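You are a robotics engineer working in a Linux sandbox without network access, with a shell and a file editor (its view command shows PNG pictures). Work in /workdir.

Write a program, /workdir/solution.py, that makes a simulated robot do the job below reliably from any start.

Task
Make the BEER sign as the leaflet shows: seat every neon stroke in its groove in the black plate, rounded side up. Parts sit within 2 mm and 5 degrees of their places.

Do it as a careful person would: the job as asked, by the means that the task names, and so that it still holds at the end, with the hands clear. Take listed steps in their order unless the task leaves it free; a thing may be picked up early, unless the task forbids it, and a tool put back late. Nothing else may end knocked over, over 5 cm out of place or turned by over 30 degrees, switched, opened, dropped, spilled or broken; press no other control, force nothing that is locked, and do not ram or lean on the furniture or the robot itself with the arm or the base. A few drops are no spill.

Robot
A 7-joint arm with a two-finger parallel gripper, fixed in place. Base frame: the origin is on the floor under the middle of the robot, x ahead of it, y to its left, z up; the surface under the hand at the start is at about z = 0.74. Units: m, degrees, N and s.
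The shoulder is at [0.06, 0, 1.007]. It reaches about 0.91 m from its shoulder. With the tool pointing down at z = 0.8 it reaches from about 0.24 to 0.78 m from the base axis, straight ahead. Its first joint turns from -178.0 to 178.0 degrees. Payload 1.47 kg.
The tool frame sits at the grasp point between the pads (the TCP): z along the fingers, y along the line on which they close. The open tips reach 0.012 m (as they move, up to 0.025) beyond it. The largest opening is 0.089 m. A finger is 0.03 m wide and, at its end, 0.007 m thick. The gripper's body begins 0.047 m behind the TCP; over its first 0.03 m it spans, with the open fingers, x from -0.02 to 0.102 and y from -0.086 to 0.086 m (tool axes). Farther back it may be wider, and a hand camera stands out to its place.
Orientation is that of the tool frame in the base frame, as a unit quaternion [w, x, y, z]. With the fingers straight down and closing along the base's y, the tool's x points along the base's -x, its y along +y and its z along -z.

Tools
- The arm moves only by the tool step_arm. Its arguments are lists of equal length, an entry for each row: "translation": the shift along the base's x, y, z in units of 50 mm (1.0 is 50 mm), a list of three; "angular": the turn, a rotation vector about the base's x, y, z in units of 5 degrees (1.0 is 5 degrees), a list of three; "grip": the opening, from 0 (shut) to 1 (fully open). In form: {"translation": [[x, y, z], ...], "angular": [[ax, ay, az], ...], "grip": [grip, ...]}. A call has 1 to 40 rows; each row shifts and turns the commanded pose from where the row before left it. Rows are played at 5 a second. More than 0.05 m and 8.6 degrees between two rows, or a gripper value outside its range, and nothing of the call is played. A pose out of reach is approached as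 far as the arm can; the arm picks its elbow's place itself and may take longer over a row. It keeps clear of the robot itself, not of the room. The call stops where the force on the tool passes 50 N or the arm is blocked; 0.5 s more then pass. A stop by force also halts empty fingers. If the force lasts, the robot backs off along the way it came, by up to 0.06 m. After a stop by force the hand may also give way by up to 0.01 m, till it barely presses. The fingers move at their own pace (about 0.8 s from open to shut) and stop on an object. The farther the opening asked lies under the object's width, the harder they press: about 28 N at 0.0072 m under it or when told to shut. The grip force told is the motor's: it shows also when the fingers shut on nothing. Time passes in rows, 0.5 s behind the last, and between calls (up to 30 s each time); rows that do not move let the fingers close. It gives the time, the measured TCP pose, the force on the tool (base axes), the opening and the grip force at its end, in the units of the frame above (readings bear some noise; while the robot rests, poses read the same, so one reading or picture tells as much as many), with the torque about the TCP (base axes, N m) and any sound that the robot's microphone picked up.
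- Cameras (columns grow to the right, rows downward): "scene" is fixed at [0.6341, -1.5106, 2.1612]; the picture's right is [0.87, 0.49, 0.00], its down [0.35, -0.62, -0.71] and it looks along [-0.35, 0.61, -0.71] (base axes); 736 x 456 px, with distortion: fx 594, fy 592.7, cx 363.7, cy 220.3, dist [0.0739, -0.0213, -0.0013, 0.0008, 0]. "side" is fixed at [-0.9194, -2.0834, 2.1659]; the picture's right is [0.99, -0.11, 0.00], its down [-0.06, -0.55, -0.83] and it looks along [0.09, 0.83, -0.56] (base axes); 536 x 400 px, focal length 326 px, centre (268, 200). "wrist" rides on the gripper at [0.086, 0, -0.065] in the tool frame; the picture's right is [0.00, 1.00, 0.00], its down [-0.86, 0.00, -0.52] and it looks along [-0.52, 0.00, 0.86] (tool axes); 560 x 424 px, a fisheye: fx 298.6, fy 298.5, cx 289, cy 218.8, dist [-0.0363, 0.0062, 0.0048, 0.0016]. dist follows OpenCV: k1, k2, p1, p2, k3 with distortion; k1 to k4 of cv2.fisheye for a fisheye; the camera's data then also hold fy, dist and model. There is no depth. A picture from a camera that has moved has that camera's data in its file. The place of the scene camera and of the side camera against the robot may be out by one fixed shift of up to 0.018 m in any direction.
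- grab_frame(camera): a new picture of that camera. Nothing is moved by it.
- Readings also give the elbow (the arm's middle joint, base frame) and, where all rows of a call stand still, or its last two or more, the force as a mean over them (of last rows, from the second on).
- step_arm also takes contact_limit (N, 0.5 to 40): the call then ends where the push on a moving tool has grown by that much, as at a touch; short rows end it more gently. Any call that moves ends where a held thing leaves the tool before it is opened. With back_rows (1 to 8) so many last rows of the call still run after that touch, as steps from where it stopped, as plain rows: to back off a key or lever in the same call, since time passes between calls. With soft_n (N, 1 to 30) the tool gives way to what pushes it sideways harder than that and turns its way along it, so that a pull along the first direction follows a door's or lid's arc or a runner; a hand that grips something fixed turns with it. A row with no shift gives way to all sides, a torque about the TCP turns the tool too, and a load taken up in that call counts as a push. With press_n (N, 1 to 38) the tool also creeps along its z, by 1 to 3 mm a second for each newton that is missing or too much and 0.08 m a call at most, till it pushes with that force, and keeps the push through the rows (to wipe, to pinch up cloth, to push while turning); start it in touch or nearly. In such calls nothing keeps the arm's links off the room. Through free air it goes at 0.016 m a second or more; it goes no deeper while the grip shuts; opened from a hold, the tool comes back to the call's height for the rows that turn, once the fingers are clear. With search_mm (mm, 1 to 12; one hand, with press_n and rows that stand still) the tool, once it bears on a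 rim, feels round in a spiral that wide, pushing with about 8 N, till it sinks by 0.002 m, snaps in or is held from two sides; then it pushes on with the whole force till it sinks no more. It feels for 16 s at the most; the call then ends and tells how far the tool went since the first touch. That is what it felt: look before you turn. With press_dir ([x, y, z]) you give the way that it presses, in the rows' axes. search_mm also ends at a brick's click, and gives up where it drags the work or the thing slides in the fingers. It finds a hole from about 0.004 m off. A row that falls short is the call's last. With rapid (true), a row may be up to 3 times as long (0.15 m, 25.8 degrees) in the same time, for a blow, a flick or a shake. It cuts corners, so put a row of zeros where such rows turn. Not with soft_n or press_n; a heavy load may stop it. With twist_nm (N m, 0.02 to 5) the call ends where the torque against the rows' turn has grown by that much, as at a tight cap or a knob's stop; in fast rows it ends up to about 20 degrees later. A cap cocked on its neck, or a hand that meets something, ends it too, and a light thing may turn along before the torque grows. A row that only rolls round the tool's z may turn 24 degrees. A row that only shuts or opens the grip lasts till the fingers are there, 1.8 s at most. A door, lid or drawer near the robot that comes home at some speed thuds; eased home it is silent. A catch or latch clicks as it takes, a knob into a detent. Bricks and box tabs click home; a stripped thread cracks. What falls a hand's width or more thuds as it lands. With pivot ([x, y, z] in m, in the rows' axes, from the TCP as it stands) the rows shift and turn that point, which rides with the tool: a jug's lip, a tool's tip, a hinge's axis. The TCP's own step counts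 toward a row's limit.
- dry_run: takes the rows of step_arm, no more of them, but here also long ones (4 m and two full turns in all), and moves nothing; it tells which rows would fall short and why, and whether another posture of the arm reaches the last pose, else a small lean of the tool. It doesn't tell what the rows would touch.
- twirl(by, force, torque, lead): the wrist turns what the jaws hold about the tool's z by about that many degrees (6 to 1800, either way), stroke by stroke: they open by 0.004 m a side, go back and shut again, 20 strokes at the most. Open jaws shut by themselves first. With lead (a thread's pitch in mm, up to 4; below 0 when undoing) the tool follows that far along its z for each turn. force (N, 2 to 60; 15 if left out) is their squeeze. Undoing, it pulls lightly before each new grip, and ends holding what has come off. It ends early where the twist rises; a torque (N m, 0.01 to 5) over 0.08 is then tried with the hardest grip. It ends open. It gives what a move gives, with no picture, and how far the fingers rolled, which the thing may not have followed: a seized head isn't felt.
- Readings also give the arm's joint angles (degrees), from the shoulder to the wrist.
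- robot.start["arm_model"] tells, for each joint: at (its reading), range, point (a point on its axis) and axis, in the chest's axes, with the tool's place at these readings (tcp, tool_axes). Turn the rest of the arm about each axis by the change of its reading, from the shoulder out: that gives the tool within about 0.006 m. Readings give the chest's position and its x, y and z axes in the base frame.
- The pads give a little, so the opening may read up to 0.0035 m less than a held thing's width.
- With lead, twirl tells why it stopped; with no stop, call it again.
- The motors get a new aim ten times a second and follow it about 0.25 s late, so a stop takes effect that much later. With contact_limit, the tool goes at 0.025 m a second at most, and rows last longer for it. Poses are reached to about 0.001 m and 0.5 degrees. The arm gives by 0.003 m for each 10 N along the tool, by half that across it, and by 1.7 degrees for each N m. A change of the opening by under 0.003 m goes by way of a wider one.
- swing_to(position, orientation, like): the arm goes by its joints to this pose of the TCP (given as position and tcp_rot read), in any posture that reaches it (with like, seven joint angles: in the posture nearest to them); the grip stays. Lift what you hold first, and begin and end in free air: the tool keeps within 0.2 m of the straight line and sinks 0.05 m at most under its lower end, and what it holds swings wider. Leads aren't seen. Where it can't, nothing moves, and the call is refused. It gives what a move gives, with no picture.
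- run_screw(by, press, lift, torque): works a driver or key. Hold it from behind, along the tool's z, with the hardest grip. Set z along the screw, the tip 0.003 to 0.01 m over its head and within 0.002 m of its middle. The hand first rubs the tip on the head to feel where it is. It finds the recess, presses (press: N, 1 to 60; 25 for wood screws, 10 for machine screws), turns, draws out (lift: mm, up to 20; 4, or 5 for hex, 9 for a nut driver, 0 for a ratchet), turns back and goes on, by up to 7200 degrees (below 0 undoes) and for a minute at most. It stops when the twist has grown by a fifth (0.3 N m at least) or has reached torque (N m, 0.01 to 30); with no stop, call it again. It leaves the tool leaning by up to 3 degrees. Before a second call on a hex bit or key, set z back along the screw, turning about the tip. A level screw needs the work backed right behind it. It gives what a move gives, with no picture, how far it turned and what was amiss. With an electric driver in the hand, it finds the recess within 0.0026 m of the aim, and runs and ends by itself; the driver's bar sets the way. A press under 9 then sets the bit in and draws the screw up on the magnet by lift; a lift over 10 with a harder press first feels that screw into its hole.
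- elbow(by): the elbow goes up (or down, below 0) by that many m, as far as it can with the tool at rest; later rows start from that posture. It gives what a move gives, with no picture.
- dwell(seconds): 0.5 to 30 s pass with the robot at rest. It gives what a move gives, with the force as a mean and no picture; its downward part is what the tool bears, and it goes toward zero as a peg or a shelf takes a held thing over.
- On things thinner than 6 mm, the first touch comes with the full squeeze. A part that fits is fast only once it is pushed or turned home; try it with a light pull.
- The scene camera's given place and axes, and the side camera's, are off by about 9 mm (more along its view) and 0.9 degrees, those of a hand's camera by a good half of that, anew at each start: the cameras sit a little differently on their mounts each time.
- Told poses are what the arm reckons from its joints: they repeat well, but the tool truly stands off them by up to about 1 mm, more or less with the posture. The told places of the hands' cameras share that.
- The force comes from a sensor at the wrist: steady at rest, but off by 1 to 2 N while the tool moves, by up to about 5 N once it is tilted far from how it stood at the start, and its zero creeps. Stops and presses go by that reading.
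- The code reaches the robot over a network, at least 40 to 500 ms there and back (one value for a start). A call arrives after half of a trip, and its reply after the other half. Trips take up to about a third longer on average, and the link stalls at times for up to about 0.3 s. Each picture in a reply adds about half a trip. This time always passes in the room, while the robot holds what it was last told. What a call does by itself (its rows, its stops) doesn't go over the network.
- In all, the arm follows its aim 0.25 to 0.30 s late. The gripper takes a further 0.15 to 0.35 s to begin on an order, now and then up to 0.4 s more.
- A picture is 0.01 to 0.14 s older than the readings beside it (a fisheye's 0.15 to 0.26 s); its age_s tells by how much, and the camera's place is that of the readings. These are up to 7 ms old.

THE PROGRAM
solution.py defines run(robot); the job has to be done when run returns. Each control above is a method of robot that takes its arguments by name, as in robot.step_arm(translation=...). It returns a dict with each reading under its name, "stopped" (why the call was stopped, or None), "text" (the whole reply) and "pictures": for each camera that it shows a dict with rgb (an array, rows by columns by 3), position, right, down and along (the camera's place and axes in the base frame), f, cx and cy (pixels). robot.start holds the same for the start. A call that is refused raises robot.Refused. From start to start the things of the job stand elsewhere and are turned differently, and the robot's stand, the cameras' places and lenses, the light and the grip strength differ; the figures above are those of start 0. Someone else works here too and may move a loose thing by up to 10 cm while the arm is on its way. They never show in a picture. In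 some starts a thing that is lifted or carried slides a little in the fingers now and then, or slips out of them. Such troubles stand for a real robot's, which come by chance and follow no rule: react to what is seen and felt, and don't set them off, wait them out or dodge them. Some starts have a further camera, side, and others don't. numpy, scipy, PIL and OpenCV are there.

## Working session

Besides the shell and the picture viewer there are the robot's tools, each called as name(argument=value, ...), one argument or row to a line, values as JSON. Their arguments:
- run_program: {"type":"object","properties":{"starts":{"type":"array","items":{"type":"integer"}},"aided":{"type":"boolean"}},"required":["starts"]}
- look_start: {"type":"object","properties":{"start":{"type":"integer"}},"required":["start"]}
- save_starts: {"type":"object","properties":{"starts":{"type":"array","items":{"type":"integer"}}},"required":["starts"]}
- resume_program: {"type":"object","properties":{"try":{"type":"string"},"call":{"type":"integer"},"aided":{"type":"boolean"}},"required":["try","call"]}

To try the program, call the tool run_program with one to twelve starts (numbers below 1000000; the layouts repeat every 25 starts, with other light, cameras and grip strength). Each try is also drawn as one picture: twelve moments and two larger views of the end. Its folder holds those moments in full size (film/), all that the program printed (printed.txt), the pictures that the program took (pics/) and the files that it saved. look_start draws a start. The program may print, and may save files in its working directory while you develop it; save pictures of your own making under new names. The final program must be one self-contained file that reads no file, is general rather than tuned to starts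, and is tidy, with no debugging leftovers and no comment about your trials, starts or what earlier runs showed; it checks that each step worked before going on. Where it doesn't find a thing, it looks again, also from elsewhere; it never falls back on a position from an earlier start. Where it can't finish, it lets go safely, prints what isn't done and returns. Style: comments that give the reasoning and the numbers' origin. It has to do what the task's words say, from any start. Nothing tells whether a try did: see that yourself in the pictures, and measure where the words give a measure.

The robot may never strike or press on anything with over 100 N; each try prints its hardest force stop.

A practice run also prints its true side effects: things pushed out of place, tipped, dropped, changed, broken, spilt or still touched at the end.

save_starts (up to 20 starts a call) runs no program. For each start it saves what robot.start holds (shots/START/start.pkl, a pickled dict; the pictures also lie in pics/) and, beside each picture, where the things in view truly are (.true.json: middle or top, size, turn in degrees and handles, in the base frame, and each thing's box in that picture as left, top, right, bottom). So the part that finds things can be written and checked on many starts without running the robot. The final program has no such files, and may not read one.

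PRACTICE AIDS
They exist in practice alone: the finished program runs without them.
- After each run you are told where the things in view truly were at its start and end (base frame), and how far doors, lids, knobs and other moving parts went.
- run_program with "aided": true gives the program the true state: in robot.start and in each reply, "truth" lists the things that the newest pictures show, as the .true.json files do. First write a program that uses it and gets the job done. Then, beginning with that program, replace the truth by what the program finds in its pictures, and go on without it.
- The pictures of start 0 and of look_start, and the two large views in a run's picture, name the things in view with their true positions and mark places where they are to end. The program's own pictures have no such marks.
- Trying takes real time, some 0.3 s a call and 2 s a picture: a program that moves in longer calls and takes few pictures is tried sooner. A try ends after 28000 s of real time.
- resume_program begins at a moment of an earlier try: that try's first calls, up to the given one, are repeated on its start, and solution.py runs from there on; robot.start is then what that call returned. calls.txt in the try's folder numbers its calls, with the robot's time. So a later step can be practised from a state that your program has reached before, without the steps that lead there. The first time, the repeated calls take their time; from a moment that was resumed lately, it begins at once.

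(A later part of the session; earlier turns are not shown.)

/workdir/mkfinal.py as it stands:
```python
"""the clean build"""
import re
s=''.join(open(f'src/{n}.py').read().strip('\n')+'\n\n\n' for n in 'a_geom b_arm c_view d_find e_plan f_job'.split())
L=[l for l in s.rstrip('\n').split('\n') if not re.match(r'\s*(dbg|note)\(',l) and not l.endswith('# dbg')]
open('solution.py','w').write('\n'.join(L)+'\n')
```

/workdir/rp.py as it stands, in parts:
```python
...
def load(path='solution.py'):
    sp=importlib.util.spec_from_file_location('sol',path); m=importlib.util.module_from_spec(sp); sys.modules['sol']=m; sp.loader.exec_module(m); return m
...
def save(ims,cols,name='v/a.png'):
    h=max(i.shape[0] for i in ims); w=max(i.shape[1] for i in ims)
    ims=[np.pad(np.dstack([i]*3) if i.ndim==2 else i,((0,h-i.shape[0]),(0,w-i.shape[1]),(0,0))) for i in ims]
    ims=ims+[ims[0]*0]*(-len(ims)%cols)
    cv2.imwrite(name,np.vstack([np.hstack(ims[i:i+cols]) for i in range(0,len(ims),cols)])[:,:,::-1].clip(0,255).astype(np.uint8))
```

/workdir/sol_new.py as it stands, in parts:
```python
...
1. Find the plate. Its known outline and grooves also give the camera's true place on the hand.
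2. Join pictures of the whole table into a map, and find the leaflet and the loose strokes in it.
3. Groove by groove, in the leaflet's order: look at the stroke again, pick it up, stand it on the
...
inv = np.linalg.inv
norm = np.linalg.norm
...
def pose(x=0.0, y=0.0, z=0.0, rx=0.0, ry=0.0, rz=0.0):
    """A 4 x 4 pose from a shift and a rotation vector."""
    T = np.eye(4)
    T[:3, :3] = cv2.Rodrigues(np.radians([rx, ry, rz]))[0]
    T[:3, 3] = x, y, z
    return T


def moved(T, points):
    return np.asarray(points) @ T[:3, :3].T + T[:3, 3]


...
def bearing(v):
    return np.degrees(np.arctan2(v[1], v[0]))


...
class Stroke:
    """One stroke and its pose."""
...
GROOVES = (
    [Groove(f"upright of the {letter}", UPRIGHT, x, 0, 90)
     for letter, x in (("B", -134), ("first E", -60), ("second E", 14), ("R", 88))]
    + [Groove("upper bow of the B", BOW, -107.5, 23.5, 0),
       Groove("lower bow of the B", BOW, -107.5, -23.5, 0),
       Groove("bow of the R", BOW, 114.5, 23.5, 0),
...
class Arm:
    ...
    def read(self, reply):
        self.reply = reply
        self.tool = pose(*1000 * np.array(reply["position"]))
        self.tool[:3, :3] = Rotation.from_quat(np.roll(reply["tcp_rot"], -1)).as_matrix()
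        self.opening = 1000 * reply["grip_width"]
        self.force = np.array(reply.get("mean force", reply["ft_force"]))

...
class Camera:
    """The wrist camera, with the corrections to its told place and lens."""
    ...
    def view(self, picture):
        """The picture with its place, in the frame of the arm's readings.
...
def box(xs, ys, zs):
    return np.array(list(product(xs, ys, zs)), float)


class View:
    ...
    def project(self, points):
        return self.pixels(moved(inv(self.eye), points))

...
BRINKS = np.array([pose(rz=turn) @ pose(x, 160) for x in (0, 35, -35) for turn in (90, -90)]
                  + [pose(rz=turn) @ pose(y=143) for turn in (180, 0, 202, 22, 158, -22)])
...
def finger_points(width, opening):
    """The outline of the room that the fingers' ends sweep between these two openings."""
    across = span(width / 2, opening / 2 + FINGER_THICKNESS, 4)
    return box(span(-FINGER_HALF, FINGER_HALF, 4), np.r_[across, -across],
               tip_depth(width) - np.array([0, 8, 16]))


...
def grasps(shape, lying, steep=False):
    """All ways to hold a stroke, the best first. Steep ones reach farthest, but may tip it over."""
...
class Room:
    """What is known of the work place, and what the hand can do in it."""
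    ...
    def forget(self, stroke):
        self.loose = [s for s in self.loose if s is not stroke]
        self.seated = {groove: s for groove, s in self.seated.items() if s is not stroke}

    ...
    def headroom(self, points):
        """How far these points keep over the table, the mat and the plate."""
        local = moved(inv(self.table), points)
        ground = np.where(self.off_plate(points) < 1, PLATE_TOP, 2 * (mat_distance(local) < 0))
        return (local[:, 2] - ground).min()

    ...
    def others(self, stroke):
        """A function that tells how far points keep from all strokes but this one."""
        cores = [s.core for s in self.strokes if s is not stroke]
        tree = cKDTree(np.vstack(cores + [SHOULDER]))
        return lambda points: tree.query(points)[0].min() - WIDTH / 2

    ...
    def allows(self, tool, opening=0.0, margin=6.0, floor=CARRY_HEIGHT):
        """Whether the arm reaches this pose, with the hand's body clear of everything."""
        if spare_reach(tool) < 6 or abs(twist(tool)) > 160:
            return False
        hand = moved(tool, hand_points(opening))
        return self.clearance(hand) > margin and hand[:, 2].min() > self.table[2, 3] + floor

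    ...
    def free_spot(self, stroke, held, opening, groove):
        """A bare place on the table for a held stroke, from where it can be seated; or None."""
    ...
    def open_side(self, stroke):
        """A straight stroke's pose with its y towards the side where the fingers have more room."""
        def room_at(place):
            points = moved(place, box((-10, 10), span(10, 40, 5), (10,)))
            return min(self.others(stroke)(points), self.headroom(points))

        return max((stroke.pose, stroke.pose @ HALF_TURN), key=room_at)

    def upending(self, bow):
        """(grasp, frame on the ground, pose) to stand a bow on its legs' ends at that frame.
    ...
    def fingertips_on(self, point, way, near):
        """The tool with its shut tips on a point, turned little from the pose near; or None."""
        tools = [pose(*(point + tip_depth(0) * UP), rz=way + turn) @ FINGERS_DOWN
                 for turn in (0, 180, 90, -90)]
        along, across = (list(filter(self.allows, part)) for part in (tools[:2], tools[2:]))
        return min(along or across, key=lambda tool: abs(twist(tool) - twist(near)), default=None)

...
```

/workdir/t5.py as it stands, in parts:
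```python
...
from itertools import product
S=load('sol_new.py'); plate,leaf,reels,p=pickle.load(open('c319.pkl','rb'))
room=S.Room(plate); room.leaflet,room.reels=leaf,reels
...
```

```bash
cd /workdir && python3 mkfinal.py && cat > t7.py <<'E'
from rp import *
import pickle,time,sys
S=load(sys.argv[1]); L=pickle.load(open('layouts.pkl','rb')); sh={s.name:s for s in S.SHAPES}
rng=np.random.default_rng(0); pose=S.pose; res={}
for run in L:
    plate,leaf,reels,st=L[run]
    for k in (0,2,4,5,6,7,9,12,14,15):
        room=S.Room(plate); room.leaflet,room.reels=leaf,reels; room.loose=[S.Stroke(sh[n],p) for n,p in st]
        for g in S.GROOVES[:k]:
            s=[s for s in room.loose if s.shape is g.shape][0]; room.forget(s); s.pose=plate@g.seat; room.seated[g]=s
        g=S.GROOVES[k]; s=[s for s in room.loose if s.shape is g.shape][0]; room.forget(s)
        grasp=S.grasps(s.shape,False)[0]
        if s.shape.straight and rng.random()<.7: s.pose=plate@S.BRINKS[rng.integers(2 if s.shape is S.LINE else 8)]@pose(0,8,-10)
        else: s.pose=pose(*(rng.random()*((plate@g.seat)[:3,3]-s.middle)*[1,1,0]))@s.pose@pose(rz=rng.uniform(0,360))
        t=time.time(); spot=room.free_spot(s,S.inv(grasp.tool),round(grasp.width)+9,g); t=time.time()-t; bad=[]
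        if spot is None: bad.append('nospot')
        else:
            s=S.Stroke(s.shape,spot); gap=room.others(s)
            try:
                if s.shape is S.BOW:
                    gr,frame,place=room.upending(s); tips=28
                    if min(gap(S.moved(p@gr.tool,S.finger_points(gr.width,gr.opening))) for p in (s.pose,place))<1: bad.append('upend fingers')
                else: place,tips=room.open_side(s),10.5; frame=place@pose(y=4,rz=90)
                start=room.fingertips_on(S.moved(frame,[21,0,tips]),S.bearing(frame[:3,1]),spot@grasp.tool)
                if start is None: bad.append('nostart')
                else:
                    end=pose(*-31*frame[:3,0])@start
                    if not room.allows(end): bad.append('end')
                    f=np.vstack([S.moved(x,S.finger_points(0,0)) for x in (start,end)])
                    if gap(f)<1 or room.headroom(f)<0: bad.append('fingers')
            except S.Setback: bad.append('upend')
        for b in bad or ['ok']: res[b]=res.get(b,0)+1
        if bad or t>8: print(run,k,s.shape.name,S.moved(S.inv(room.table),s.middle).round(),'dist',round(S.norm((s.middle-S.SHOULDER)[:2])),bad,round(t,1),flush=True)
print(res)
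E
(python3 t7.py sol_v6.py > /tmp/a6.txt &) ; python3 t7.py sol_new.py; sleep 5; tail -1 /tmp/a6.txt
cat > t6.py <<'E'
from rp import *
import pickle
S=load('sol_new.py'); log=pickle.load(open('runs/044_start319/rec.pkl','rb')); N=pickle.load(open('runs/044_start319/notes.pkl','rb'))
st=[n for n in N if n[1]=='state'][0][2]; table=st[1]; arm=type('A',(),{})(); cam=S.Camera(arm); cam.mount,cam.lens=st[6:8]; ims=[]
for i in (51,69,71,73,75,92,98):
    n,k,x=log[i]; T=S.pose(*1000*np.array(x['position'])); T[:3,:3]=S.Rotation.from_quat(np.roll(x['tcp_rot'],-1)).as_matrix(); arm.tool=T; arm.opening=0
    p=dict(x['pictures']['wrist']); p['rgb']=cv2.imdecode(p['rgb'],1); v=cam.view(p); im=p['rgb'].copy()
    for q in v.project(S.moved(st[2],np.r_[S.box(np.arange(-210,0,15),(0,),(0,)),np.linspace([-210,0,0],[-210,150,268],20)])): cv2.circle(im,tuple(np.rint(q).astype(int).tolist()),1,(255,0,0),-1)
    cv2.putText(im,str(i),(5,15),0,.5,(255,0,0),2); ims.append(im)
save(ims[1:],3)
E
python3 t6.py
```

```text
034_start200 6 bow [297.  56.   8.] dist 617 ['end'] 0.4
034_start205 5 bow [-223. -136.    8.] dist 365 ['end'] 0.2
034_start209 15 line [198. -16.   8.] dist 343 ['end'] 0.0
042_start321 2 upright [248.   8.   8.] dist 505 ['end'] 0.1
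042_start322 14 line [223.   8.   8.] dist 476 ['end'] 0.1
{'ok': 195, 'end': 5}
{'ok': 180, 'upend': 7, 'end': 4, 'nostart': 9}Traceback (most recent call last):
  File "/workdir/t6.py", line 6, in <module>
    n,k,x=log[i]; T=S.pose(*1000*np.array(x['position'])); T[:3,:3]=S.Rotation.from_quat(np.roll(x['tcp_rot'],-1)).as_matrix(); arm.tool=T; arm.opening=0
                                          ~^^^^^^^^^^^^
KeyError: 'position'
```

View /workdir/v/a.png

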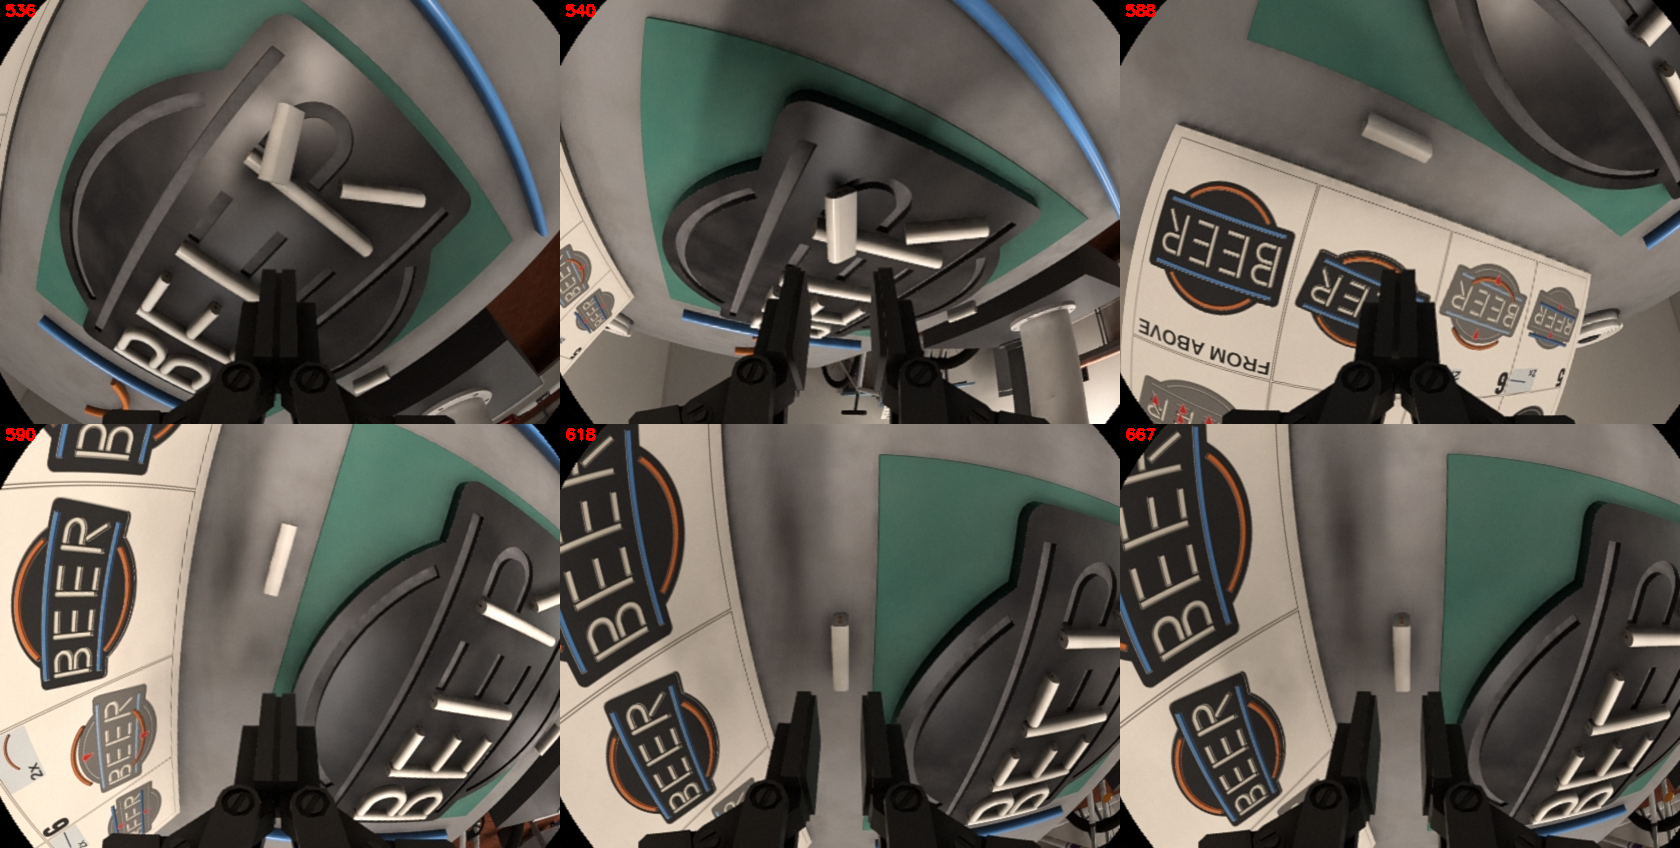

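```bash
cd /workdir && sed -i "s/n,k,x=log\[i\]; T=/x={**log[i-1][2],**log[i][2]}; T=/" t6.py && python3 t6.py
```

```text
(no output)
```

View /workdir/v/a.png

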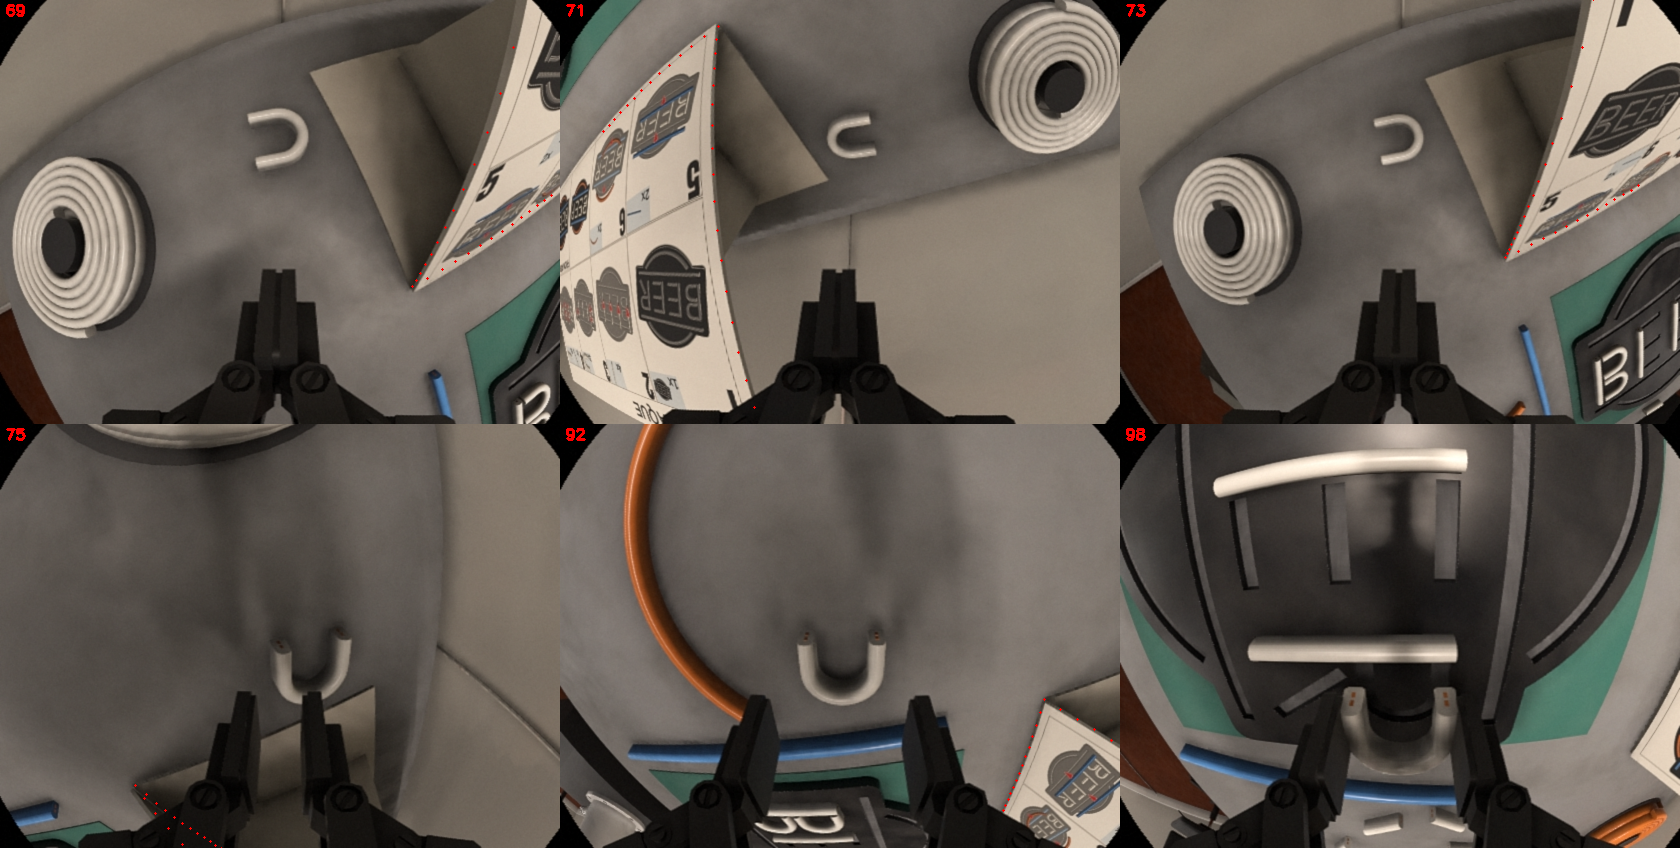

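```bash
cd /workdir && python3 mkfinal.py && awk 'length>100' solution.py; grep -n 'dbg\|peek\|note(' solution.py; python3 -m pyflakes solution.py 2>/dev/null; rm -rf src_v7; cp -r src src_v7; cp solution.py sol_v7.py; diff sol_v6.py sol_v7.py
```

```text
1120,1122c1120,1123
< def grasps(shape, lying):
<     """All ways to hold a stroke, the best first."""
<     ways = []
---
> def grasps(shape, lying, steep=False):
>     """All ways to hold a stroke, the best first. Steep ones reach farthest, but may tip it over."""
>     ways, pitches = [], range(-56, 57, 4) if steep else range(-48, 49, 8)
>     rolls = range(-35, 36, 7) if steep else (0, 7, -7, 14, -14)
1131,1132c1132,1133
<         ways += [Grasp(site, width, cost, False, pitch, roll) for pitch in range(-48, 49, 8)
<                  for roll in ((0, 7, -7, 14, -14) if width < 10 else (0,))]
---
>         ways += [Grasp(site, width, cost, False, pitch, roll)
>                  for pitch, roll in product(pitches, rolls if width < 10 else (0,))]
1209c1210,1213
<         """Whether these points are over the bare table and keep a margin from other strokes."""
---
>         """Whether these points are over the bare table and keep a margin from other strokes.
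> 
>         Taller things get four times that, for the hand may have to come from any side.
>         """
1213c1217
<                 and gap(points) > margin and self.clearance(points) > 15)
---
>                 and gap(points) > margin and self.clearance(points) > 4 * margin)
1286c1290
<     def best_grasp(self, stroke, groove, gap, to_seat=False):
---
>     def best_grasp(self, stroke, groove, gap, to_seat=False, steep=False):
1289c1293
<         for grasp in grasps(stroke.shape, stroke.lying):
---
>         for grasp in grasps(stroke.shape, stroke.lying, steep):
1360,1361c1364,1366
<         def plan(stroke):
<             return self.best_grasp(stroke, self.groove_for(stroke, groove), self.others(stroke))
---
>         def plan(stroke, steep=False):
>             own = self.groove_for(stroke, groove)
>             return self.best_grasp(stroke, own, self.others(stroke), steep=steep)
1384a1390,1391
>         if found := plan(stroke, steep=True):
>             return stroke, found[1], None
1571a1579,1580
>         # The last two sights, and the longer distances, stand in for what is out of reach.
>         sights = ((left, 35), ((left + right) / 2, 10), (right, 35), (40, 20), (-40, 20))
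1573,1574c1582
<         # The last two stand in for sides that are out of reach.
<         for turn, slant in ((left, 35), ((left + right) / 2, 10), (right, 35), (40, 20), (-40, 20)):
---
>         for distance, sight in product((160, 210, 260, 310), sights):
1576c1584
<                 views += self.look_at(stroke.middle, 160 + stroke.shape.length / 6, turn, slant)
---
>                 views += self.look_at(stroke.middle, distance + stroke.shape.length / 6, *sight)
```

run_program(
  starts=[408,410,411,413,414,419,400,404,406,407,412,424],
)

```text
start 408: the program ran to its end; ended at 909 s after 592 calls; force stops 0; side effects: none; picture: runs/045_start408/film.png
truly, at the start (base frame, m): white neon upright middle [0.349, 0.281, 0.748], turned -25.0 degrees; white neon upright middle [0.395, 0.401, 0.748], turned -41.0 degrees; white neon upright middle [0.454, 0.309, 0.748], turned -87.0 degrees; white neon upright middle [0.66, 0.178, 0.748], turned -80.0 degrees; white neon bow middle [0.541, 0.298, 0.748], turned -46.0 degrees; white neon bow middle [0.646, 0.347, 0.748], turned -155.0 degrees; white neon bow middle [0.482, -0.233, 0.748], turned -3.0 degrees; short white neon bar middle [0.305, -0.196, 0.748], turned -167.0 degrees; short white neon bar middle [0.381, -0.26, 0.748], turned 8.0 degrees; short white neon bar middle [0.312, -0.309, 0.748], turned -110.0 degrees; short white neon bar middle [0.286, -0.074, 0.748], turned 131.0 degrees; short white neon bar middle [0.464, -0.175, 0.748], turned -52.0 degrees; short white neon bar middle [0.735, -0.271, 0.748], turned 0.0 degrees; white neon leg middle [0.573, -0.277, 0.748], turned -175.0 degrees; long blue neon line middle [0.434, 0.235, 0.748], turned 0.0 degrees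; long blue neon line middle [0.513, -0.489, 0.748], turned 179.0 degrees
truly, at the end (base frame, m): white neon upright middle [0.461, 0.09, 0.755], turned 0.0 degrees; white neon upright middle [0.461, -0.058, 0.755], turned 180.0 degrees; white neon upright middle [0.461, 0.164, 0.755], turned 180.0 degrees; white neon upright middle [0.46, 0.016, 0.755], turned -180.0 degrees; white neon bow middle [0.484, -0.086, 0.755], turned -90.0 degrees; white neon bow middle [0.484, 0.137, 0.755], turned -89.0 degrees; white neon bow middle [0.437, 0.136, 0.755], turned -90.0 degrees; short white neon bar middle [0.46, -0.01, 0.755], turned -90.0 degrees; short white neon bar middle [0.419, 0.063, 0.755], turned 90.0 degrees; short white neon bar middle [0.501, -0.01, 0.755], turned -90.0 degrees; short white neon bar middle [0.46, 0.064, 0.755], turned -90.0 degrees; short white neon bar middle [0.501, 0.064, 0.755], turned 90.0 degrees; short white neon bar middle [0.419, -0.01, 0.755], turned -90.0 degrees; white neon leg middle [0.436, -0.089, 0.755], turned -146.0 degrees; long blue neon line middle [0.529, 0.031, 0.755], turned 90.0 degrees; long blue neon line middle [0.391, 0.03, 0.755], turned -90.0 degrees
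top bar of the second E: the fingers did not shut on the stroke; looking again
All 18 strokes are seated.

start 410: the program ran to its end; ended at 877 s after 540 calls; force stops 0; side effects: none; picture: runs/045_start410/film.png
truly, at the start (base frame, m): white neon upright middle [0.091, 0.414, 0.748], turned -46.0 degrees; white neon upright middle [0.456, 0.529, 0.748], turned 148.0 degrees; white neon upright middle [0.117, 0.469, 0.748], turned -48.0 degrees; white neon upright middle [0.238, 0.698, 0.748], turned 10.0 degrees; white neon bow middle [0.193, 0.615, 0.748], turned -120.0 degrees; white neon bow middle [0.094, 0.575, 0.748], turned -53.0 degrees; white neon bow middle [0.593, 0.129, 0.748], turned 149.0 degrees; short white neon bar middle [0.849, 0.106, 0.748], turned 20.0 degrees; short white neon bar middle [0.531, 0.012, 0.748], turned 112.0 degrees; short white neon bar middle [0.614, 0.379, 0.748], turned 153.0 degrees; short white neon bar middle [0.368, 0.111, 0.748], turned -7.0 degrees; short white neon bar middle [0.679, 0.154, 0.748], turned 48.0 degrees; short white neon bar middle [0.746, 0.256, 0.748], turned -42.0 degrees; white neon leg middle [0.674, 0.214, 0.748], turned 89.0 degrees; long blue neon line middle [0.276, 0.467, 0.748], turned 45.0 degrees; long blue neon line middle [0.566, 0.192, 0.748], turned 45.0 degrees
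truly, at the end (base frame, m): white neon upright middle [0.368, 0.354, 0.755], turned -135.0 degrees; white neon upright middle [0.473, 0.249, 0.755], turned -135.0 degrees; white neon upright middle [0.316, 0.407, 0.755], turned -135.0 degrees; white neon upright middle [0.421, 0.302, 0.755], turned 45.0 degrees; white neon bow middle [0.352, 0.403, 0.755], turned -46.0 degrees; white neon bow middle [0.509, 0.246, 0.755], turned -45.0 degrees; white neon bow middle [0.319, 0.37, 0.755], turned -45.0 degrees; short white neon bar middle [0.41, 0.253, 0.755], turned -45.0 degrees; short white neon bar middle [0.468, 0.311, 0.755], turned 135.0 degrees; short white neon bar middle [0.358, 0.306, 0.755], turned -44.0 degrees; short white neon bar middle [0.416, 0.364, 0.755], turned 135.0 degrees; short white neon bar middle [0.386, 0.335, 0.755], turned 135.0 degrees; short white neon bar middle [0.44, 0.282, 0.755], turned -45.0 degrees; white neon leg middle [0.477, 0.209, 0.755], turned 79.0 degrees; long blue neon line middle [0.459, 0.36, 0.755], turned -45.0 degrees; long blue neon line middle [0.361, 0.263, 0.755], turned -45.0 degrees
All 18 strokes are seated.

start 411: the program ran to its end; ended at 811 s after 502 calls; force stops 0; side effects: none; picture: runs/045_start411/film.png
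truly, at the start (base frame, m): white neon upright middle [0.233, 0.414, 0.748], turned 11.0 degrees; white neon upright middle [0.062, 0.628, 0.748], turned -135.0 degrees; white neon upright middle [0.14, 0.381, 0.748], turned -62.0 degrees; white neon upright middle [0.078, 0.595, 0.748], turned -142.0 degrees; white neon bow middle [0.301, 0.689, 0.748], turned 105.0 degrees; white neon bow middle [0.353, 0.562, 0.748], turned 170.0 degrees; white neon bow middle [0.756, 0.21, 0.748], turned 30.0 degrees; short white neon bar middle [0.554, 0.127, 0.748], turned -143.0 degrees; short white neon bar middle [0.682, 0.103, 0.748], turned 8.0 degrees; short white neon bar middle [0.711, 0.164, 0.748], turned -154.0 degrees; short white neon bar middle [0.771, 0.069, 0.748], turned 91.0 degrees; white neon leg middle [0.613, -0.095, 0.748], turned -49.0 degrees; long blue neon line middle [0.317, 0.423, 0.748], turned 46.0 degrees; long blue neon line middle [0.601, 0.141, 0.748], turned 45.0 degrees; orange neon arc middle [0.178, 0.533, 0.748], turned 62.0 degrees; orange neon arc middle [0.78, -0.038, 0.748], turned -38.0 degrees
truly, at the end (base frame, m): white neon upright middle [0.508, 0.214, 0.755], turned 45.0 degrees; white neon upright middle [0.404, 0.319, 0.755], turned -135.0 degrees; white neon upright middle [0.351, 0.371, 0.755], turned -135.0 degrees; white neon upright middle [0.456, 0.266, 0.755], turned -135.0 degrees; white neon bow middle [0.544, 0.211, 0.755], turned -45.0 degrees; white neon bow middle [0.387, 0.367, 0.755], turned -44.0 degrees; white neon bow middle [0.354, 0.334, 0.755], turned -45.0 degrees; short white neon bar middle [0.393, 0.271, 0.755], turned -45.0 degrees; short white neon bar middle [0.446, 0.218, 0.755],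 turned -45.0 degrees; short white neon bar middle [0.451, 0.328, 0.755], turned -45.0 degrees; short white neon bar middle [0.422, 0.3, 0.755], turned 135.0 degrees; short white neon bar middle [0.503, 0.276, 0.755], turned -45.0 degrees; short white neon bar middle [0.474, 0.248, 0.755], turned -45.0 degrees; white neon leg middle [0.512, 0.174, 0.755], turned 79.0 degrees; long blue neon line middle [0.495, 0.325, 0.755], turned -45.0 degrees; long blue neon line middle [0.397, 0.228, 0.755], turned -45.0 degrees
All 18 strokes are seated.

start 413: the program ran to its end; ended at 1156 s after 644 calls; force stops 0; side effects: none; picture: runs/045_start413/film.png
truly, at the start (base frame, m): white neon upright middle [0.065, 0.579, 0.748], turned -175.0 degrees; white neon upright middle [0.056, 0.486, 0.748], turned 35.0 degrees; white neon upright middle [0.179, 0.554, 0.748], turned -31.0 degrees; white neon upright middle [-0.007, 0.609, 0.748], turned -151.0 degrees; white neon bow middle [0.23, 0.603, 0.748], turned -10.0 degrees; white neon bow middle [0.267, 0.682, 0.748], turned 75.0 degrees; white neon bow middle [0.55, 0.12, 0.748], turned 169.0 degrees; short white neon bar middle [0.716, 0.153, 0.748], turned 147.0 degrees; short white neon bar middle [0.615, 0.177, 0.748], turned 171.0 degrees; short white neon bar middle [0.602, 0.058, 0.748], turned -159.0 degrees; short white neon bar middle [0.566, 0.015, 0.748], turned -171.0 degrees; short white neon bar middle [0.439, 0.083, 0.748], turned 104.0 degrees; short white neon bar middle [0.728, 0.228, 0.748], turned 38.0 degrees; white neon leg middle [0.487, 0.038, 0.748], turned 136.0 degrees; long blue neon line middle [0.24, 0.502, 0.748], turned 45.0 degrees; long blue neon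 line middle [0.541, 0.225, 0.748], turned 45.0 degrees
truly, at the end (base frame, m): white neon upright middle [0.438, 0.285, 0.755], turned -135.0 degrees; white neon upright middle [0.28, 0.442, 0.755], turned 45.0 degrees; white neon upright middle [0.385, 0.337, 0.755], turned -135.0 degrees; white neon upright middle [0.333, 0.389, 0.755], turned -135.0 degrees; white neon bow middle [0.283, 0.405, 0.755], turned -45.0 degrees; white neon bow middle [0.317, 0.439, 0.755], turned -45.0 degrees; white neon bow middle [0.473, 0.282, 0.755], turned -45.0 degrees; short white neon bar middle [0.375, 0.289, 0.755], turned 135.0 degrees; short white neon bar middle [0.404, 0.318, 0.755], turned 136.0 degrees; short white neon bar middle [0.352, 0.37, 0.755], turned -45.0 degrees; short white neon bar middle [0.38, 0.399, 0.755], turned -45.0 degrees; short white neon bar middle [0.432, 0.347, 0.755], turned 135.0 degrees; short white neon bar middle [0.323, 0.341, 0.755], turned 135.0 degrees; white neon leg middle [0.442, 0.245, 0.755], turned -101.0 degrees; long blue neon line middle [0.326, 0.298, 0.755], turned 135.0 degrees; long blue neon line middle [0.424, 0.395, 0.755], turned 135.0 degrees
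top bar of the second E: the stroke slipped out of the fingers; looking again
middle bar of the second E: the stroke slipped out of the fingers; looking again
upper orange arc: the stroke slipped out of the fingers; looking again
All 18 strokes are seated.

start 414: the program ran to its end; ended at 808 s after 514 calls; force stops 0; side effects: none; picture: runs/045_start414/film.png
truly, at the start (base frame, m): white neon upright middle [0.38, 0.258, 0.748], turned 26.0 degrees; white neon upright middle [0.608, 0.403, 0.748], turned -17.0 degrees; white neon upright middle [0.454, 0.227, 0.748], turned -76.0 degrees; white neon upright middle [0.51, 0.216, 0.748], turned 104.0 degrees; white neon bow middle [0.357, 0.185, 0.748], turned -123.0 degrees; white neon bow middle [0.581, 0.267, 0.748], turned 173.0 degrees; white neon bow middle [0.677, -0.344, 0.748], turned -112.0 degrees; short white neon bar middle [0.545, -0.347, 0.748], turned -98.0 degrees; short white neon bar middle [0.314, -0.478, 0.748], turned -118.0 degrees; short white neon bar middle [0.421, -0.383, 0.748], turned -75.0 degrees; short white neon bar middle [0.345, -0.319, 0.748], turned -132.0 degrees; short white neon bar middle [0.278, -0.311, 0.748], turned 132.0 degrees; short white neon bar middle [0.364, -0.37, 0.748], turned 18.0 degrees; white neon leg middle [0.503, -0.389, 0.748], turned -175.0 degrees; long blue neon line middle [0.412, 0.123, 0.748], turned 0.0 degrees; long blue neon line middle [0.502, -0.276, 0.748], turned 2.0 degrees
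truly, at the end (base frame, m): white neon upright middle [0.46, 0.064, 0.755], turned 0.0 degrees; white neon upright middle [0.46, -0.01, 0.755], turned 0.0 degrees; white neon upright middle [0.461, -0.084, 0.755], turned -180.0 degrees; white neon upright middle [0.461, -0.158, 0.755], turned 0.0 degrees; white neon bow middle [0.484, 0.037, 0.755], turned -90.0 degrees; white neon bow middle [0.484, -0.186, 0.755], turned -91.0 degrees; white neon bow middle [0.437, 0.036, 0.755], turned -90.0 degrees; short white neon bar middle [0.501, -0.11, 0.755], turned -90.0 degrees; short white neon bar middle [0.42, -0.037, 0.755], turned -90.0 degrees; short white neon bar middle [0.46, -0.036, 0.755], turned -90.0 degrees; short white neon bar middle [0.419, -0.111, 0.755], turned -90.0 degrees; short white neon bar middle [0.501, -0.037, 0.755], turned 90.0 degrees; short white neon bar middle [0.46, -0.111, 0.755], turned -90.0 degrees; white neon leg middle [0.435, -0.189, 0.755], turned -146.0 degrees; long blue neon line middle [0.529, -0.07, 0.755], turned -90.0 degrees; long blue neon line middle [0.391, -0.07, 0.755], turned -90.0 degrees
All 18 strokes are seated.

start 419: the program ran to its end; ended at 833 s after 523 calls; force stops 0; side effects: none; picture: runs/045_start419/film.png
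truly, at the start (base frame, m): white neon upright middle [0.279, 0.187, 0.748], turned -112.0 degrees; white neon bow middle [0.577, 0.296, 0.748], turned 75.0 degrees; white neon bow middle [0.749, 0.277, 0.748], turned -96.0 degrees; white neon bow middle [0.666, -0.306, 0.748], turned 123.0 degrees; short white neon bar middle [0.462, -0.301, 0.748], turned 32.0 degrees; short white neon bar middle [0.41, -0.377, 0.748], turned 60.0 degrees; short white neon bar middle [0.283, -0.004, 0.748], turned -100.0 degrees; short white neon bar middle [0.519, -0.291, 0.748], turned 137.0 degrees; short white neon bar middle [0.647, -0.392, 0.748], turned 88.0 degrees; short white neon bar middle [0.367, -0.383, 0.748], turned -102.0 degrees; white neon leg middle [0.552, -0.385, 0.748], turned 157.0 degrees; long blue neon line middle [0.458, 0.191, 0.748], turned 0.0 degrees; long blue neon line middle [0.43, -0.235, 0.748], turned 174.0 degrees; orange neon arc middle [0.468, 0.317, 0.748], turned 87.0 degrees; orange neon arc middle [0.53, -0.521, 0.748], turned 162.0 degrees; grooved black plate middle [0.46, -0.02, 0.747], turned -90.0 degrees
truly, at the end (base frame, m): white neon upright middle [0.46, 0.04, 0.755], turned -180.0 degrees; white neon upright middle [0.461, 0.115, 0.755], turned -180.0 degrees; white neon upright middle [0.461, -0.108, 0.755], turned 0.0 degrees; white neon upright middle [0.461, -0.034, 0.755], turned 180.0 degrees; white neon bow middle [0.437, 0.086, 0.755], turned -90.0 degrees; white neon bow middle [0.484, -0.136, 0.755], turned -90.0 degrees; white neon bow middle [0.484, 0.087, 0.755], turned -90.0 degrees; short white neon bar middle [0.501, -0.06, 0.755], turned -90.0 degrees; short white neon bar middle [0.46, -0.061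, 0.755], turned 90.0 degrees; short white neon bar middle [0.419, -0.061, 0.755], turned 90.0 degrees; short white neon bar middle [0.501, 0.013, 0.755], turned -90.0 degrees; short white neon bar middle [0.42, 0.013, 0.755], turned -90.0 degrees; short white neon bar middle [0.461, 0.014, 0.755], turned 90.0 degrees; white neon leg middle [0.436, -0.139, 0.755], turned -146.0 degrees; long blue neon line middle [0.529, -0.02, 0.755], turned -90.0 degrees; long blue neon line middle [0.391, -0.019, 0.755], turned 90.0 degrees
All 18 strokes are seated.

start 400: the program ran to its end; ended at 1094 s after 536 calls; force stops 0; side effects: none; picture: runs/045_start400/film.png
truly, at the start (base frame, m): white neon upright middle [0.329, 0.124, 0.748], turned -169.0 degrees; white neon upright middle [0.504, 0.185, 0.748], turned -83.0 degrees; white neon upright middle [0.3, 0.212, 0.748], turned 88.0 degrees; white neon upright middle [0.452, 0.156, 0.748], turned -110.0 degrees; white neon bow middle [0.645, 0.167, 0.748], turned 147.0 degrees; white neon bow middle [0.631, 0.244, 0.748], turned 7.0 degrees; white neon bow middle [0.707, -0.307, 0.748], turned -164.0 degrees; short white neon bar middle [0.433, -0.445, 0.748], turned 106.0 degrees; short white neon bar middle [0.601, -0.422, 0.748], turned -44.0 degrees; short white neon bar middle [0.387, -0.423, 0.748], turned 136.0 degrees; short white neon bar middle [0.495, -0.314, 0.748], turned -65.0 degrees; short white neon bar middle [0.317, -0.339, 0.748], turned 41.0 degrees; short white neon bar middle [0.296, -0.396, 0.748], turned 2.0 degrees; white neon leg middle [0.673, -0.393, 0.748], turned -179.0 degrees; long blue neon line middle [0.503, 0.075, 0.748], turned 0.0 degrees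; long blue neon line middle [0.5, -0.36, 0.748], turned 0.0 degrees
truly, at the end (base frame, m): white neon upright middle [0.461, 0.014, 0.755], turned 180.0 degrees; white neon upright middle [0.461, -0.208, 0.755], turned 180.0 degrees; white neon upright middle [0.461, -0.134, 0.755], turned 0.0 degrees; white neon upright middle [0.46, -0.06, 0.755], turned -180.0 degrees; white neon bow middle [0.436, -0.014, 0.755], turned -90.0 degrees; white neon bow middle [0.484, -0.014, 0.755], turned -90.0 degrees; white neon bow middle [0.484, -0.235, 0.755], turned -90.0 degrees; short white neon bar middle [0.42, -0.087, 0.755], turned 90.0 degrees; short white neon bar middle [0.461, -0.087, 0.755], turned -90.0 degrees; short white neon bar middle [0.501, -0.087, 0.755], turned 90.0 degrees; short white neon bar middle [0.502, -0.161, 0.755], turned -90.0 degrees; short white neon bar middle [0.42, -0.16, 0.755], turned 90.0 degrees; short white neon bar middle [0.46, -0.161, 0.755], turned -90.0 degrees; white neon leg middle [0.436, -0.239, 0.755], turned -146.0 degrees; long blue neon line middle [0.529, -0.121, 0.755], turned -90.0 degrees; long blue neon line middle [0.391, -0.12, 0.755], turned -90.0 degrees
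All 18 strokes are seated.

start 404: the program ran to its end; ended at 1123 s after 634 calls; force stops 0; side effects: none; picture: runs/045_start404/film.png
truly, at the start (base frame, m): white neon upright middle [0.446, 0.255, 0.748], turned -93.0 degrees; white neon upright middle [0.529, 0.251, 0.748], turned -79.0 degrees; white neon upright middle [0.76, 0.179, 0.748], turned -102.0 degrees; white neon upright middle [0.669, 0.285, 0.748], turned 99.0 degrees; white neon bow middle [0.681, 0.509, 0.748], turned -115.0 degrees; white neon bow middle [0.729, 0.303, 0.748], turned -166.0 degrees; white neon bow middle [0.778, -0.271, 0.748], turned -44.0 degrees; short white neon bar middle [0.591, -0.331, 0.748], turned 29.0 degrees; short white neon bar middle [0.432, -0.463, 0.748], turned -71.0 degrees; short white neon bar middle [0.419, -0.313, 0.748], turned -114.0 degrees; short white neon bar middle [0.639, -0.223, 0.748], turned 169.0 degrees; short white neon bar middle [0.579, -0.296, 0.748], turned -179.0 degrees; short white neon bar middle [0.65, -0.347, 0.748], turned -123.0 degrees; white neon leg middle [0.642, -0.542, 0.748], turned 52.0 degrees; long blue neon line middle [0.575, 0.185, 0.748], turned 0.0 degrees; long blue neon line middle [0.58, -0.252, 0.748], turned 1.0 degrees
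truly, at the end (base frame, m): white neon upright middle [0.561, 0.114, 0.755], turned 180.0 degrees; white neon upright middle [0.561, 0.04, 0.755], turned -180.0 degrees; white neon upright middle [0.561, -0.108, 0.755], turned -180.0 degrees; white neon upright middle [0.56, -0.034, 0.755], turned 0.0 degrees; white neon bow middle [0.584, -0.136, 0.755], turned -90.0 degrees; white neon bow middle [0.537, 0.087, 0.755], turned -90.0 degrees; white neon bow middle [0.584, 0.086, 0.755], turned -90.0 degrees; short white neon bar middle [0.601, -0.061, 0.755], turned -90.0 degrees; short white neon bar middle [0.56, 0.014, 0.755], turned 90.0 degrees; short white neon bar middle [0.561, -0.061, 0.755], turned -90.0 degrees; short white neon bar middle [0.601, 0.014, 0.755], turned -90.0 degrees; short white neon bar middle [0.52, 0.013, 0.755], turned -90.0 degrees; short white neon bar middle [0.52, -0.061, 0.755], turned 90.0 degrees; white neon leg middle [0.535, -0.139, 0.755], turned -146.0 degrees; long blue neon line middle [0.63, -0.02, 0.755], turned -90.0 degrees; long blue neon line middle [0.491, -0.02, 0.755], turned -90.0 degrees
lower bow of the B: the stroke slipped out of the fingers; looking again
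leg of the R: the stroke is not where it was; looking again
All 18 strokes are seated.

start 406: the program ran to its end; ended at 951 s after 539 calls; force stops 0; side effects: none; picture: runs/045_start406/film.png
truly, at the start (base frame, m): white neon upright middle [0.199, 0.698, 0.748], turned 149.0 degrees; white neon upright middle [0.23, 0.601, 0.748], turned -49.0 degrees; white neon upright middle [0.056, 0.669, 0.748], turned 36.0 degrees; white neon upright middle [0.335, 0.601, 0.748], turned 42.0 degrees; white neon bow middle [0.132, 0.619, 0.748], turned 46.0 degrees; white neon bow middle [0.331, 0.697, 0.748], turned -86.0 degrees; white neon bow middle [0.84, 0.228, 0.748], turned 49.0 degrees; short white neon bar middle [0.66, 0.095, 0.748], turned -129.0 degrees; short white neon bar middle [0.689, -0.126, 0.748], turned -2.0 degrees; short white neon bar middle [0.489, 0.094, 0.748], turned 173.0 degrees; short white neon bar middle [0.56, 0.0, 0.748], turned -41.0 degrees; short white neon bar middle [0.798, 0.308, 0.748], turned -23.0 degrees; short white neon bar middle [0.546, 0.068, 0.748], turned 113.0 degrees; white neon leg middle [0.757, 0.218, 0.748], turned 13.0 degrees; long blue neon line middle [0.539, 0.496, 0.748], turned -49.0 degrees; long blue neon line middle [0.629, 0.244, 0.748], turned 50.0 degrees
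truly, at the end (base frame, m): white neon upright middle [0.508, 0.285, 0.755], turned 45.0 degrees; white neon upright middle [0.456, 0.337, 0.755], turned -135.0 degrees; white neon upright middle [0.404, 0.389, 0.755], turned 45.0 degrees; white neon upright middle [0.351, 0.442, 0.755], turned 45.0 degrees; white neon bow middle [0.387, 0.438, 0.755], turned -45.0 degrees; white neon bow middle [0.354, 0.405, 0.755], turned -44.0 degrees; white neon bow middle [0.544, 0.281, 0.755], turned -45.0 degrees; short white neon bar middle [0.503, 0.347, 0.755], turned 135.0 degrees; short white neon bar middle [0.451, 0.399, 0.755], turned 135.0 degrees; short white neon bar middle [0.422, 0.37, 0.755], turned -45.0 degrees; short white neon bar middle [0.394, 0.341, 0.755], turned 135.0 degrees; short white neon bar middle [0.446, 0.289, 0.755], turned -45.0 degrees; short white neon bar middle [0.475, 0.318, 0.755], turned 135.0 degrees; white neon leg middle [0.512, 0.245, 0.755], turned 79.0 degrees; long blue neon line middle [0.397, 0.298, 0.755], turned 135.0 degrees; long blue neon line middle [0.495, 0.395, 0.755], turned -45.0 degrees
All 18 strokes are seated.

start 407: the program ran to its end; ended at 986 s after 589 calls; force stops 0; side effects: none; picture: runs/045_start407/film.png
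truly, at the start (base frame, m): white neon upright middle [0.174, 0.63, 0.748], turned -161.0 degrees; white neon upright middle [0.296, 0.673, 0.748], turned -139.0 degrees; white neon upright middle [0.221, 0.577, 0.748], turned 8.0 degrees; white neon upright middle [0.102, 0.535, 0.748], turned -36.0 degrees; white neon bow middle [0.392, 0.754, 0.748], turned 43.0 degrees; white neon bow middle [0.254, 0.783, 0.748], turned 78.0 degrees; white neon bow middle [0.734, 0.326, 0.748], turned 94.0 degrees; short white neon bar middle [0.578, 0.208, 0.748], turned 108.0 degrees; short white neon bar middle [0.554, 0.126, 0.748], turned 175.0 degrees; short white neon bar middle [0.795, 0.117, 0.748], turned 143.0 degrees; short white neon bar middle [0.743, 0.237, 0.748], turned -20.0 degrees; short white neon bar middle [0.639, 0.199, 0.748], turned 80.0 degrees; short white neon bar middle [0.682, 0.248, 0.748], turned -56.0 degrees; white neon leg middle [0.594, 0.007, 0.748], turned -20.0 degrees; long blue neon line middle [0.275, 0.53, 0.748], turned 41.0 degrees; long blue neon line middle [0.566, 0.247, 0.748], turned 45.0 degrees
truly, at the end (base frame, m): white neon upright middle [0.421, 0.373, 0.755], turned -135.0 degrees; white neon upright middle [0.315, 0.477, 0.755], turned -135.0 degrees; white neon upright middle [0.473, 0.32, 0.755], turned 45.0 degrees; white neon upright middle [0.368, 0.424, 0.755], turned -135.0 degrees; white neon bow middle [0.509, 0.317, 0.755], turned -45.0 degrees; white neon bow middle [0.352, 0.474, 0.755], turned -45.0 degrees; white neon bow middle [0.319, 0.44, 0.755], turned -45.0 degrees; short white neon bar middle [0.468, 0.382, 0.755], turned 135.0 degrees; short white neon bar middle [0.415, 0.435, 0.755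], turned -45.0 degrees; short white neon bar middle [0.41, 0.325, 0.755], turned 135.0 degrees; short white neon bar middle [0.439, 0.354, 0.755], turned 135.0 degrees; short white neon bar middle [0.387, 0.406, 0.755], turned 135.0 degrees; short white neon bar middle [0.358, 0.377, 0.755], turned 135.0 degrees; white neon leg middle [0.477, 0.28, 0.755], turned 79.0 degrees; long blue neon line middle [0.362, 0.333, 0.755], turned 135.0 degrees; long blue neon line middle [0.46, 0.43, 0.755], turned 135.0 degrees
top bar of the second E: the stroke is not where it was; looking again
All 18 strokes are seated.

start 412: the program ran to its end; ended at 1266 s after 706 calls; force stops 0; side effects: none; picture: runs/045_start412/film.png
truly, at the start (base frame, m): white neon upright middle [0.024, 0.426, 0.748], turned -55.0 degrees; white neon upright middle [0.098, 0.491, 0.748], turned 34.0 degrees; white neon upright middle [0.316, 0.688, 0.748], turned -28.0 degrees; white neon upright middle [0.077, 0.536, 0.748], turned -149.0 degrees; white neon bow middle [0.162, 0.648, 0.748], turned -13.0 degrees; white neon bow middle [0.103, 0.807, 0.748], turned 150.0 degrees; white neon bow middle [0.625, 0.262, 0.748], turned 68.0 degrees; short white neon bar middle [0.225, 0.259, 0.748], turned -23.0 degrees; short white neon bar middle [0.394, 0.118, 0.748], turned 48.0 degrees; short white neon bar middle [0.654, 0.19, 0.748], turned -73.0 degrees; short white neon bar middle [0.598, 0.162, 0.748], turned 66.0 degrees; short white neon bar middle [0.527, 0.172, 0.748], turned -48.0 degrees; white neon leg middle [0.699, 0.325, 0.748], turned -99.0 degrees; long blue neon line middle [0.203, 0.527, 0.748], turned 46.0 degrees; long blue neon line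 middle [0.518, 0.25, 0.748], turned -139.0 degrees; orange neon arc middle [-0.011, 0.698, 0.748], turned -164.0 degrees
truly, at the end (base frame, m): white neon upright middle [0.245, 0.477, 0.755], turned -135.0 degrees; white neon upright middle [0.298, 0.425, 0.755], turned 45.0 degrees; white neon upright middle [0.402, 0.319, 0.755], turned -135.0 degrees; white neon upright middle [0.35, 0.373, 0.755], turned -135.0 degrees; white neon bow middle [0.281, 0.474, 0.755], turned -45.0 degrees; white neon bow middle [0.438, 0.317, 0.755], turned -45.0 degrees; white neon bow middle [0.248, 0.441, 0.755], turned -45.0 degrees; short white neon bar middle [0.339, 0.325, 0.755], turned 135.0 degrees; short white neon bar middle [0.345, 0.435, 0.755], turned 135.0 degrees; short white neon bar middle [0.316, 0.405, 0.755], turned 135.0 degrees; short white neon bar middle [0.287, 0.377, 0.755], turned 135.0 degrees; short white neon bar middle [0.369, 0.353, 0.755], turned 135.0 degrees; short white neon bar middle [0.398, 0.382, 0.755], turned -45.0 degrees; white neon leg middle [0.406, 0.28, 0.755], turned 79.0 degrees; long blue neon line middle [0.291, 0.333, 0.755], turned 135.0 degrees; long blue neon line middle [0.388, 0.431, 0.755], turned -45.0 degrees
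upper bow of the B: the stroke slipped out of the fingers; looking again
middle bar of the first E: the stroke slipped out of the fingers; looking again
lower orange arc: the stroke slipped out of the fingers; looking again
All 18 strokes are seated.

start 424: the program ran to its end; ended at 875 s after 544 calls; force stops 0; side effects: none; picture: runs/045_start424/film.png
truly, at the start (base frame, m): white neon upright middle [0.528, -0.065, 0.748], turned 157.0 degrees; white neon upright middle [0.83, -0.018, 0.748], turned -141.0 degrees; white neon upright middle [0.745, -0.232, 0.748], turned 38.0 degrees; white neon upright middle [0.597, 0.029, 0.748], turned -113.0 degrees; white neon bow middle [0.617, -0.114, 0.748], turned -124.0 degrees; white neon bow middle [0.666, -0.017, 0.748], turned -161.0 degrees; white neon bow middle [0.08, -0.541, 0.748], turned -55.0 degrees; short white neon bar middle [0.521, -0.544, 0.748], turned 20.0 degrees; short white neon bar middle [0.022, -0.657, 0.748], turned 118.0 degrees; short white neon bar middle [0.156, -0.623, 0.748], turned 141.0 degrees; short white neon bar middle [0.324, -0.713, 0.748], turned -114.0 degrees; short white neon bar middle [0.406, -0.64, 0.748], turned -31.0 degrees; short white neon bar middle [0.132, -0.441, 0.748], turned 91.0 degrees; white neon leg middle [0.167, -0.493, 0.748], turned 11.0 degrees; long blue neon line middle [0.617, -0.214, 0.748], turned -44.0 degrees; long blue neon line middle [0.318, -0.495, 0.748], turned -45.0 degrees
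truly, at the end (base frame, m): white neon upright middle [0.548, -0.245, 0.755], turned 135.0 degrees; white neon upright middle [0.391, -0.402, 0.755], turned 135.0 degrees; white neon upright middle [0.443, -0.35, 0.755], turned -45.0 degrees; white neon upright middle [0.495, -0.297, 0.755], turned 135.0 degrees; white neon bow middle [0.388, -0.438, 0.755], turned -135.0 degrees; white neon bow middle [0.545, -0.281, 0.755], turned -135.0 degrees; white neon bow middle [0.511, -0.248, 0.755], turned -135.0 degrees; short white neon bar middle [0.453, -0.398, 0.755], turned 45.0 degrees; short white neon bar middle [0.477, -0.316, 0.755], turned -135.0 degrees; short white neon bar middle [0.447, -0.288, 0.755], turned -135.0 degrees; short white neon bar middle [0.396, -0.339, 0.755], turned -135.0 degrees; short white neon bar middle [0.424, -0.369, 0.755], turned -135.0 degrees; short white neon bar middle [0.505, -0.345, 0.755], turned -135.0 degrees; white neon leg middle [0.351, -0.406, 0.755], turned 169.0 degrees; long blue neon line middle [0.404, -0.291, 0.755], turned 45.0 degrees; long blue neon line middle [0.502, -0.389, 0.755], turned 45.0 degrees
All 18 strokes are seated.
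```

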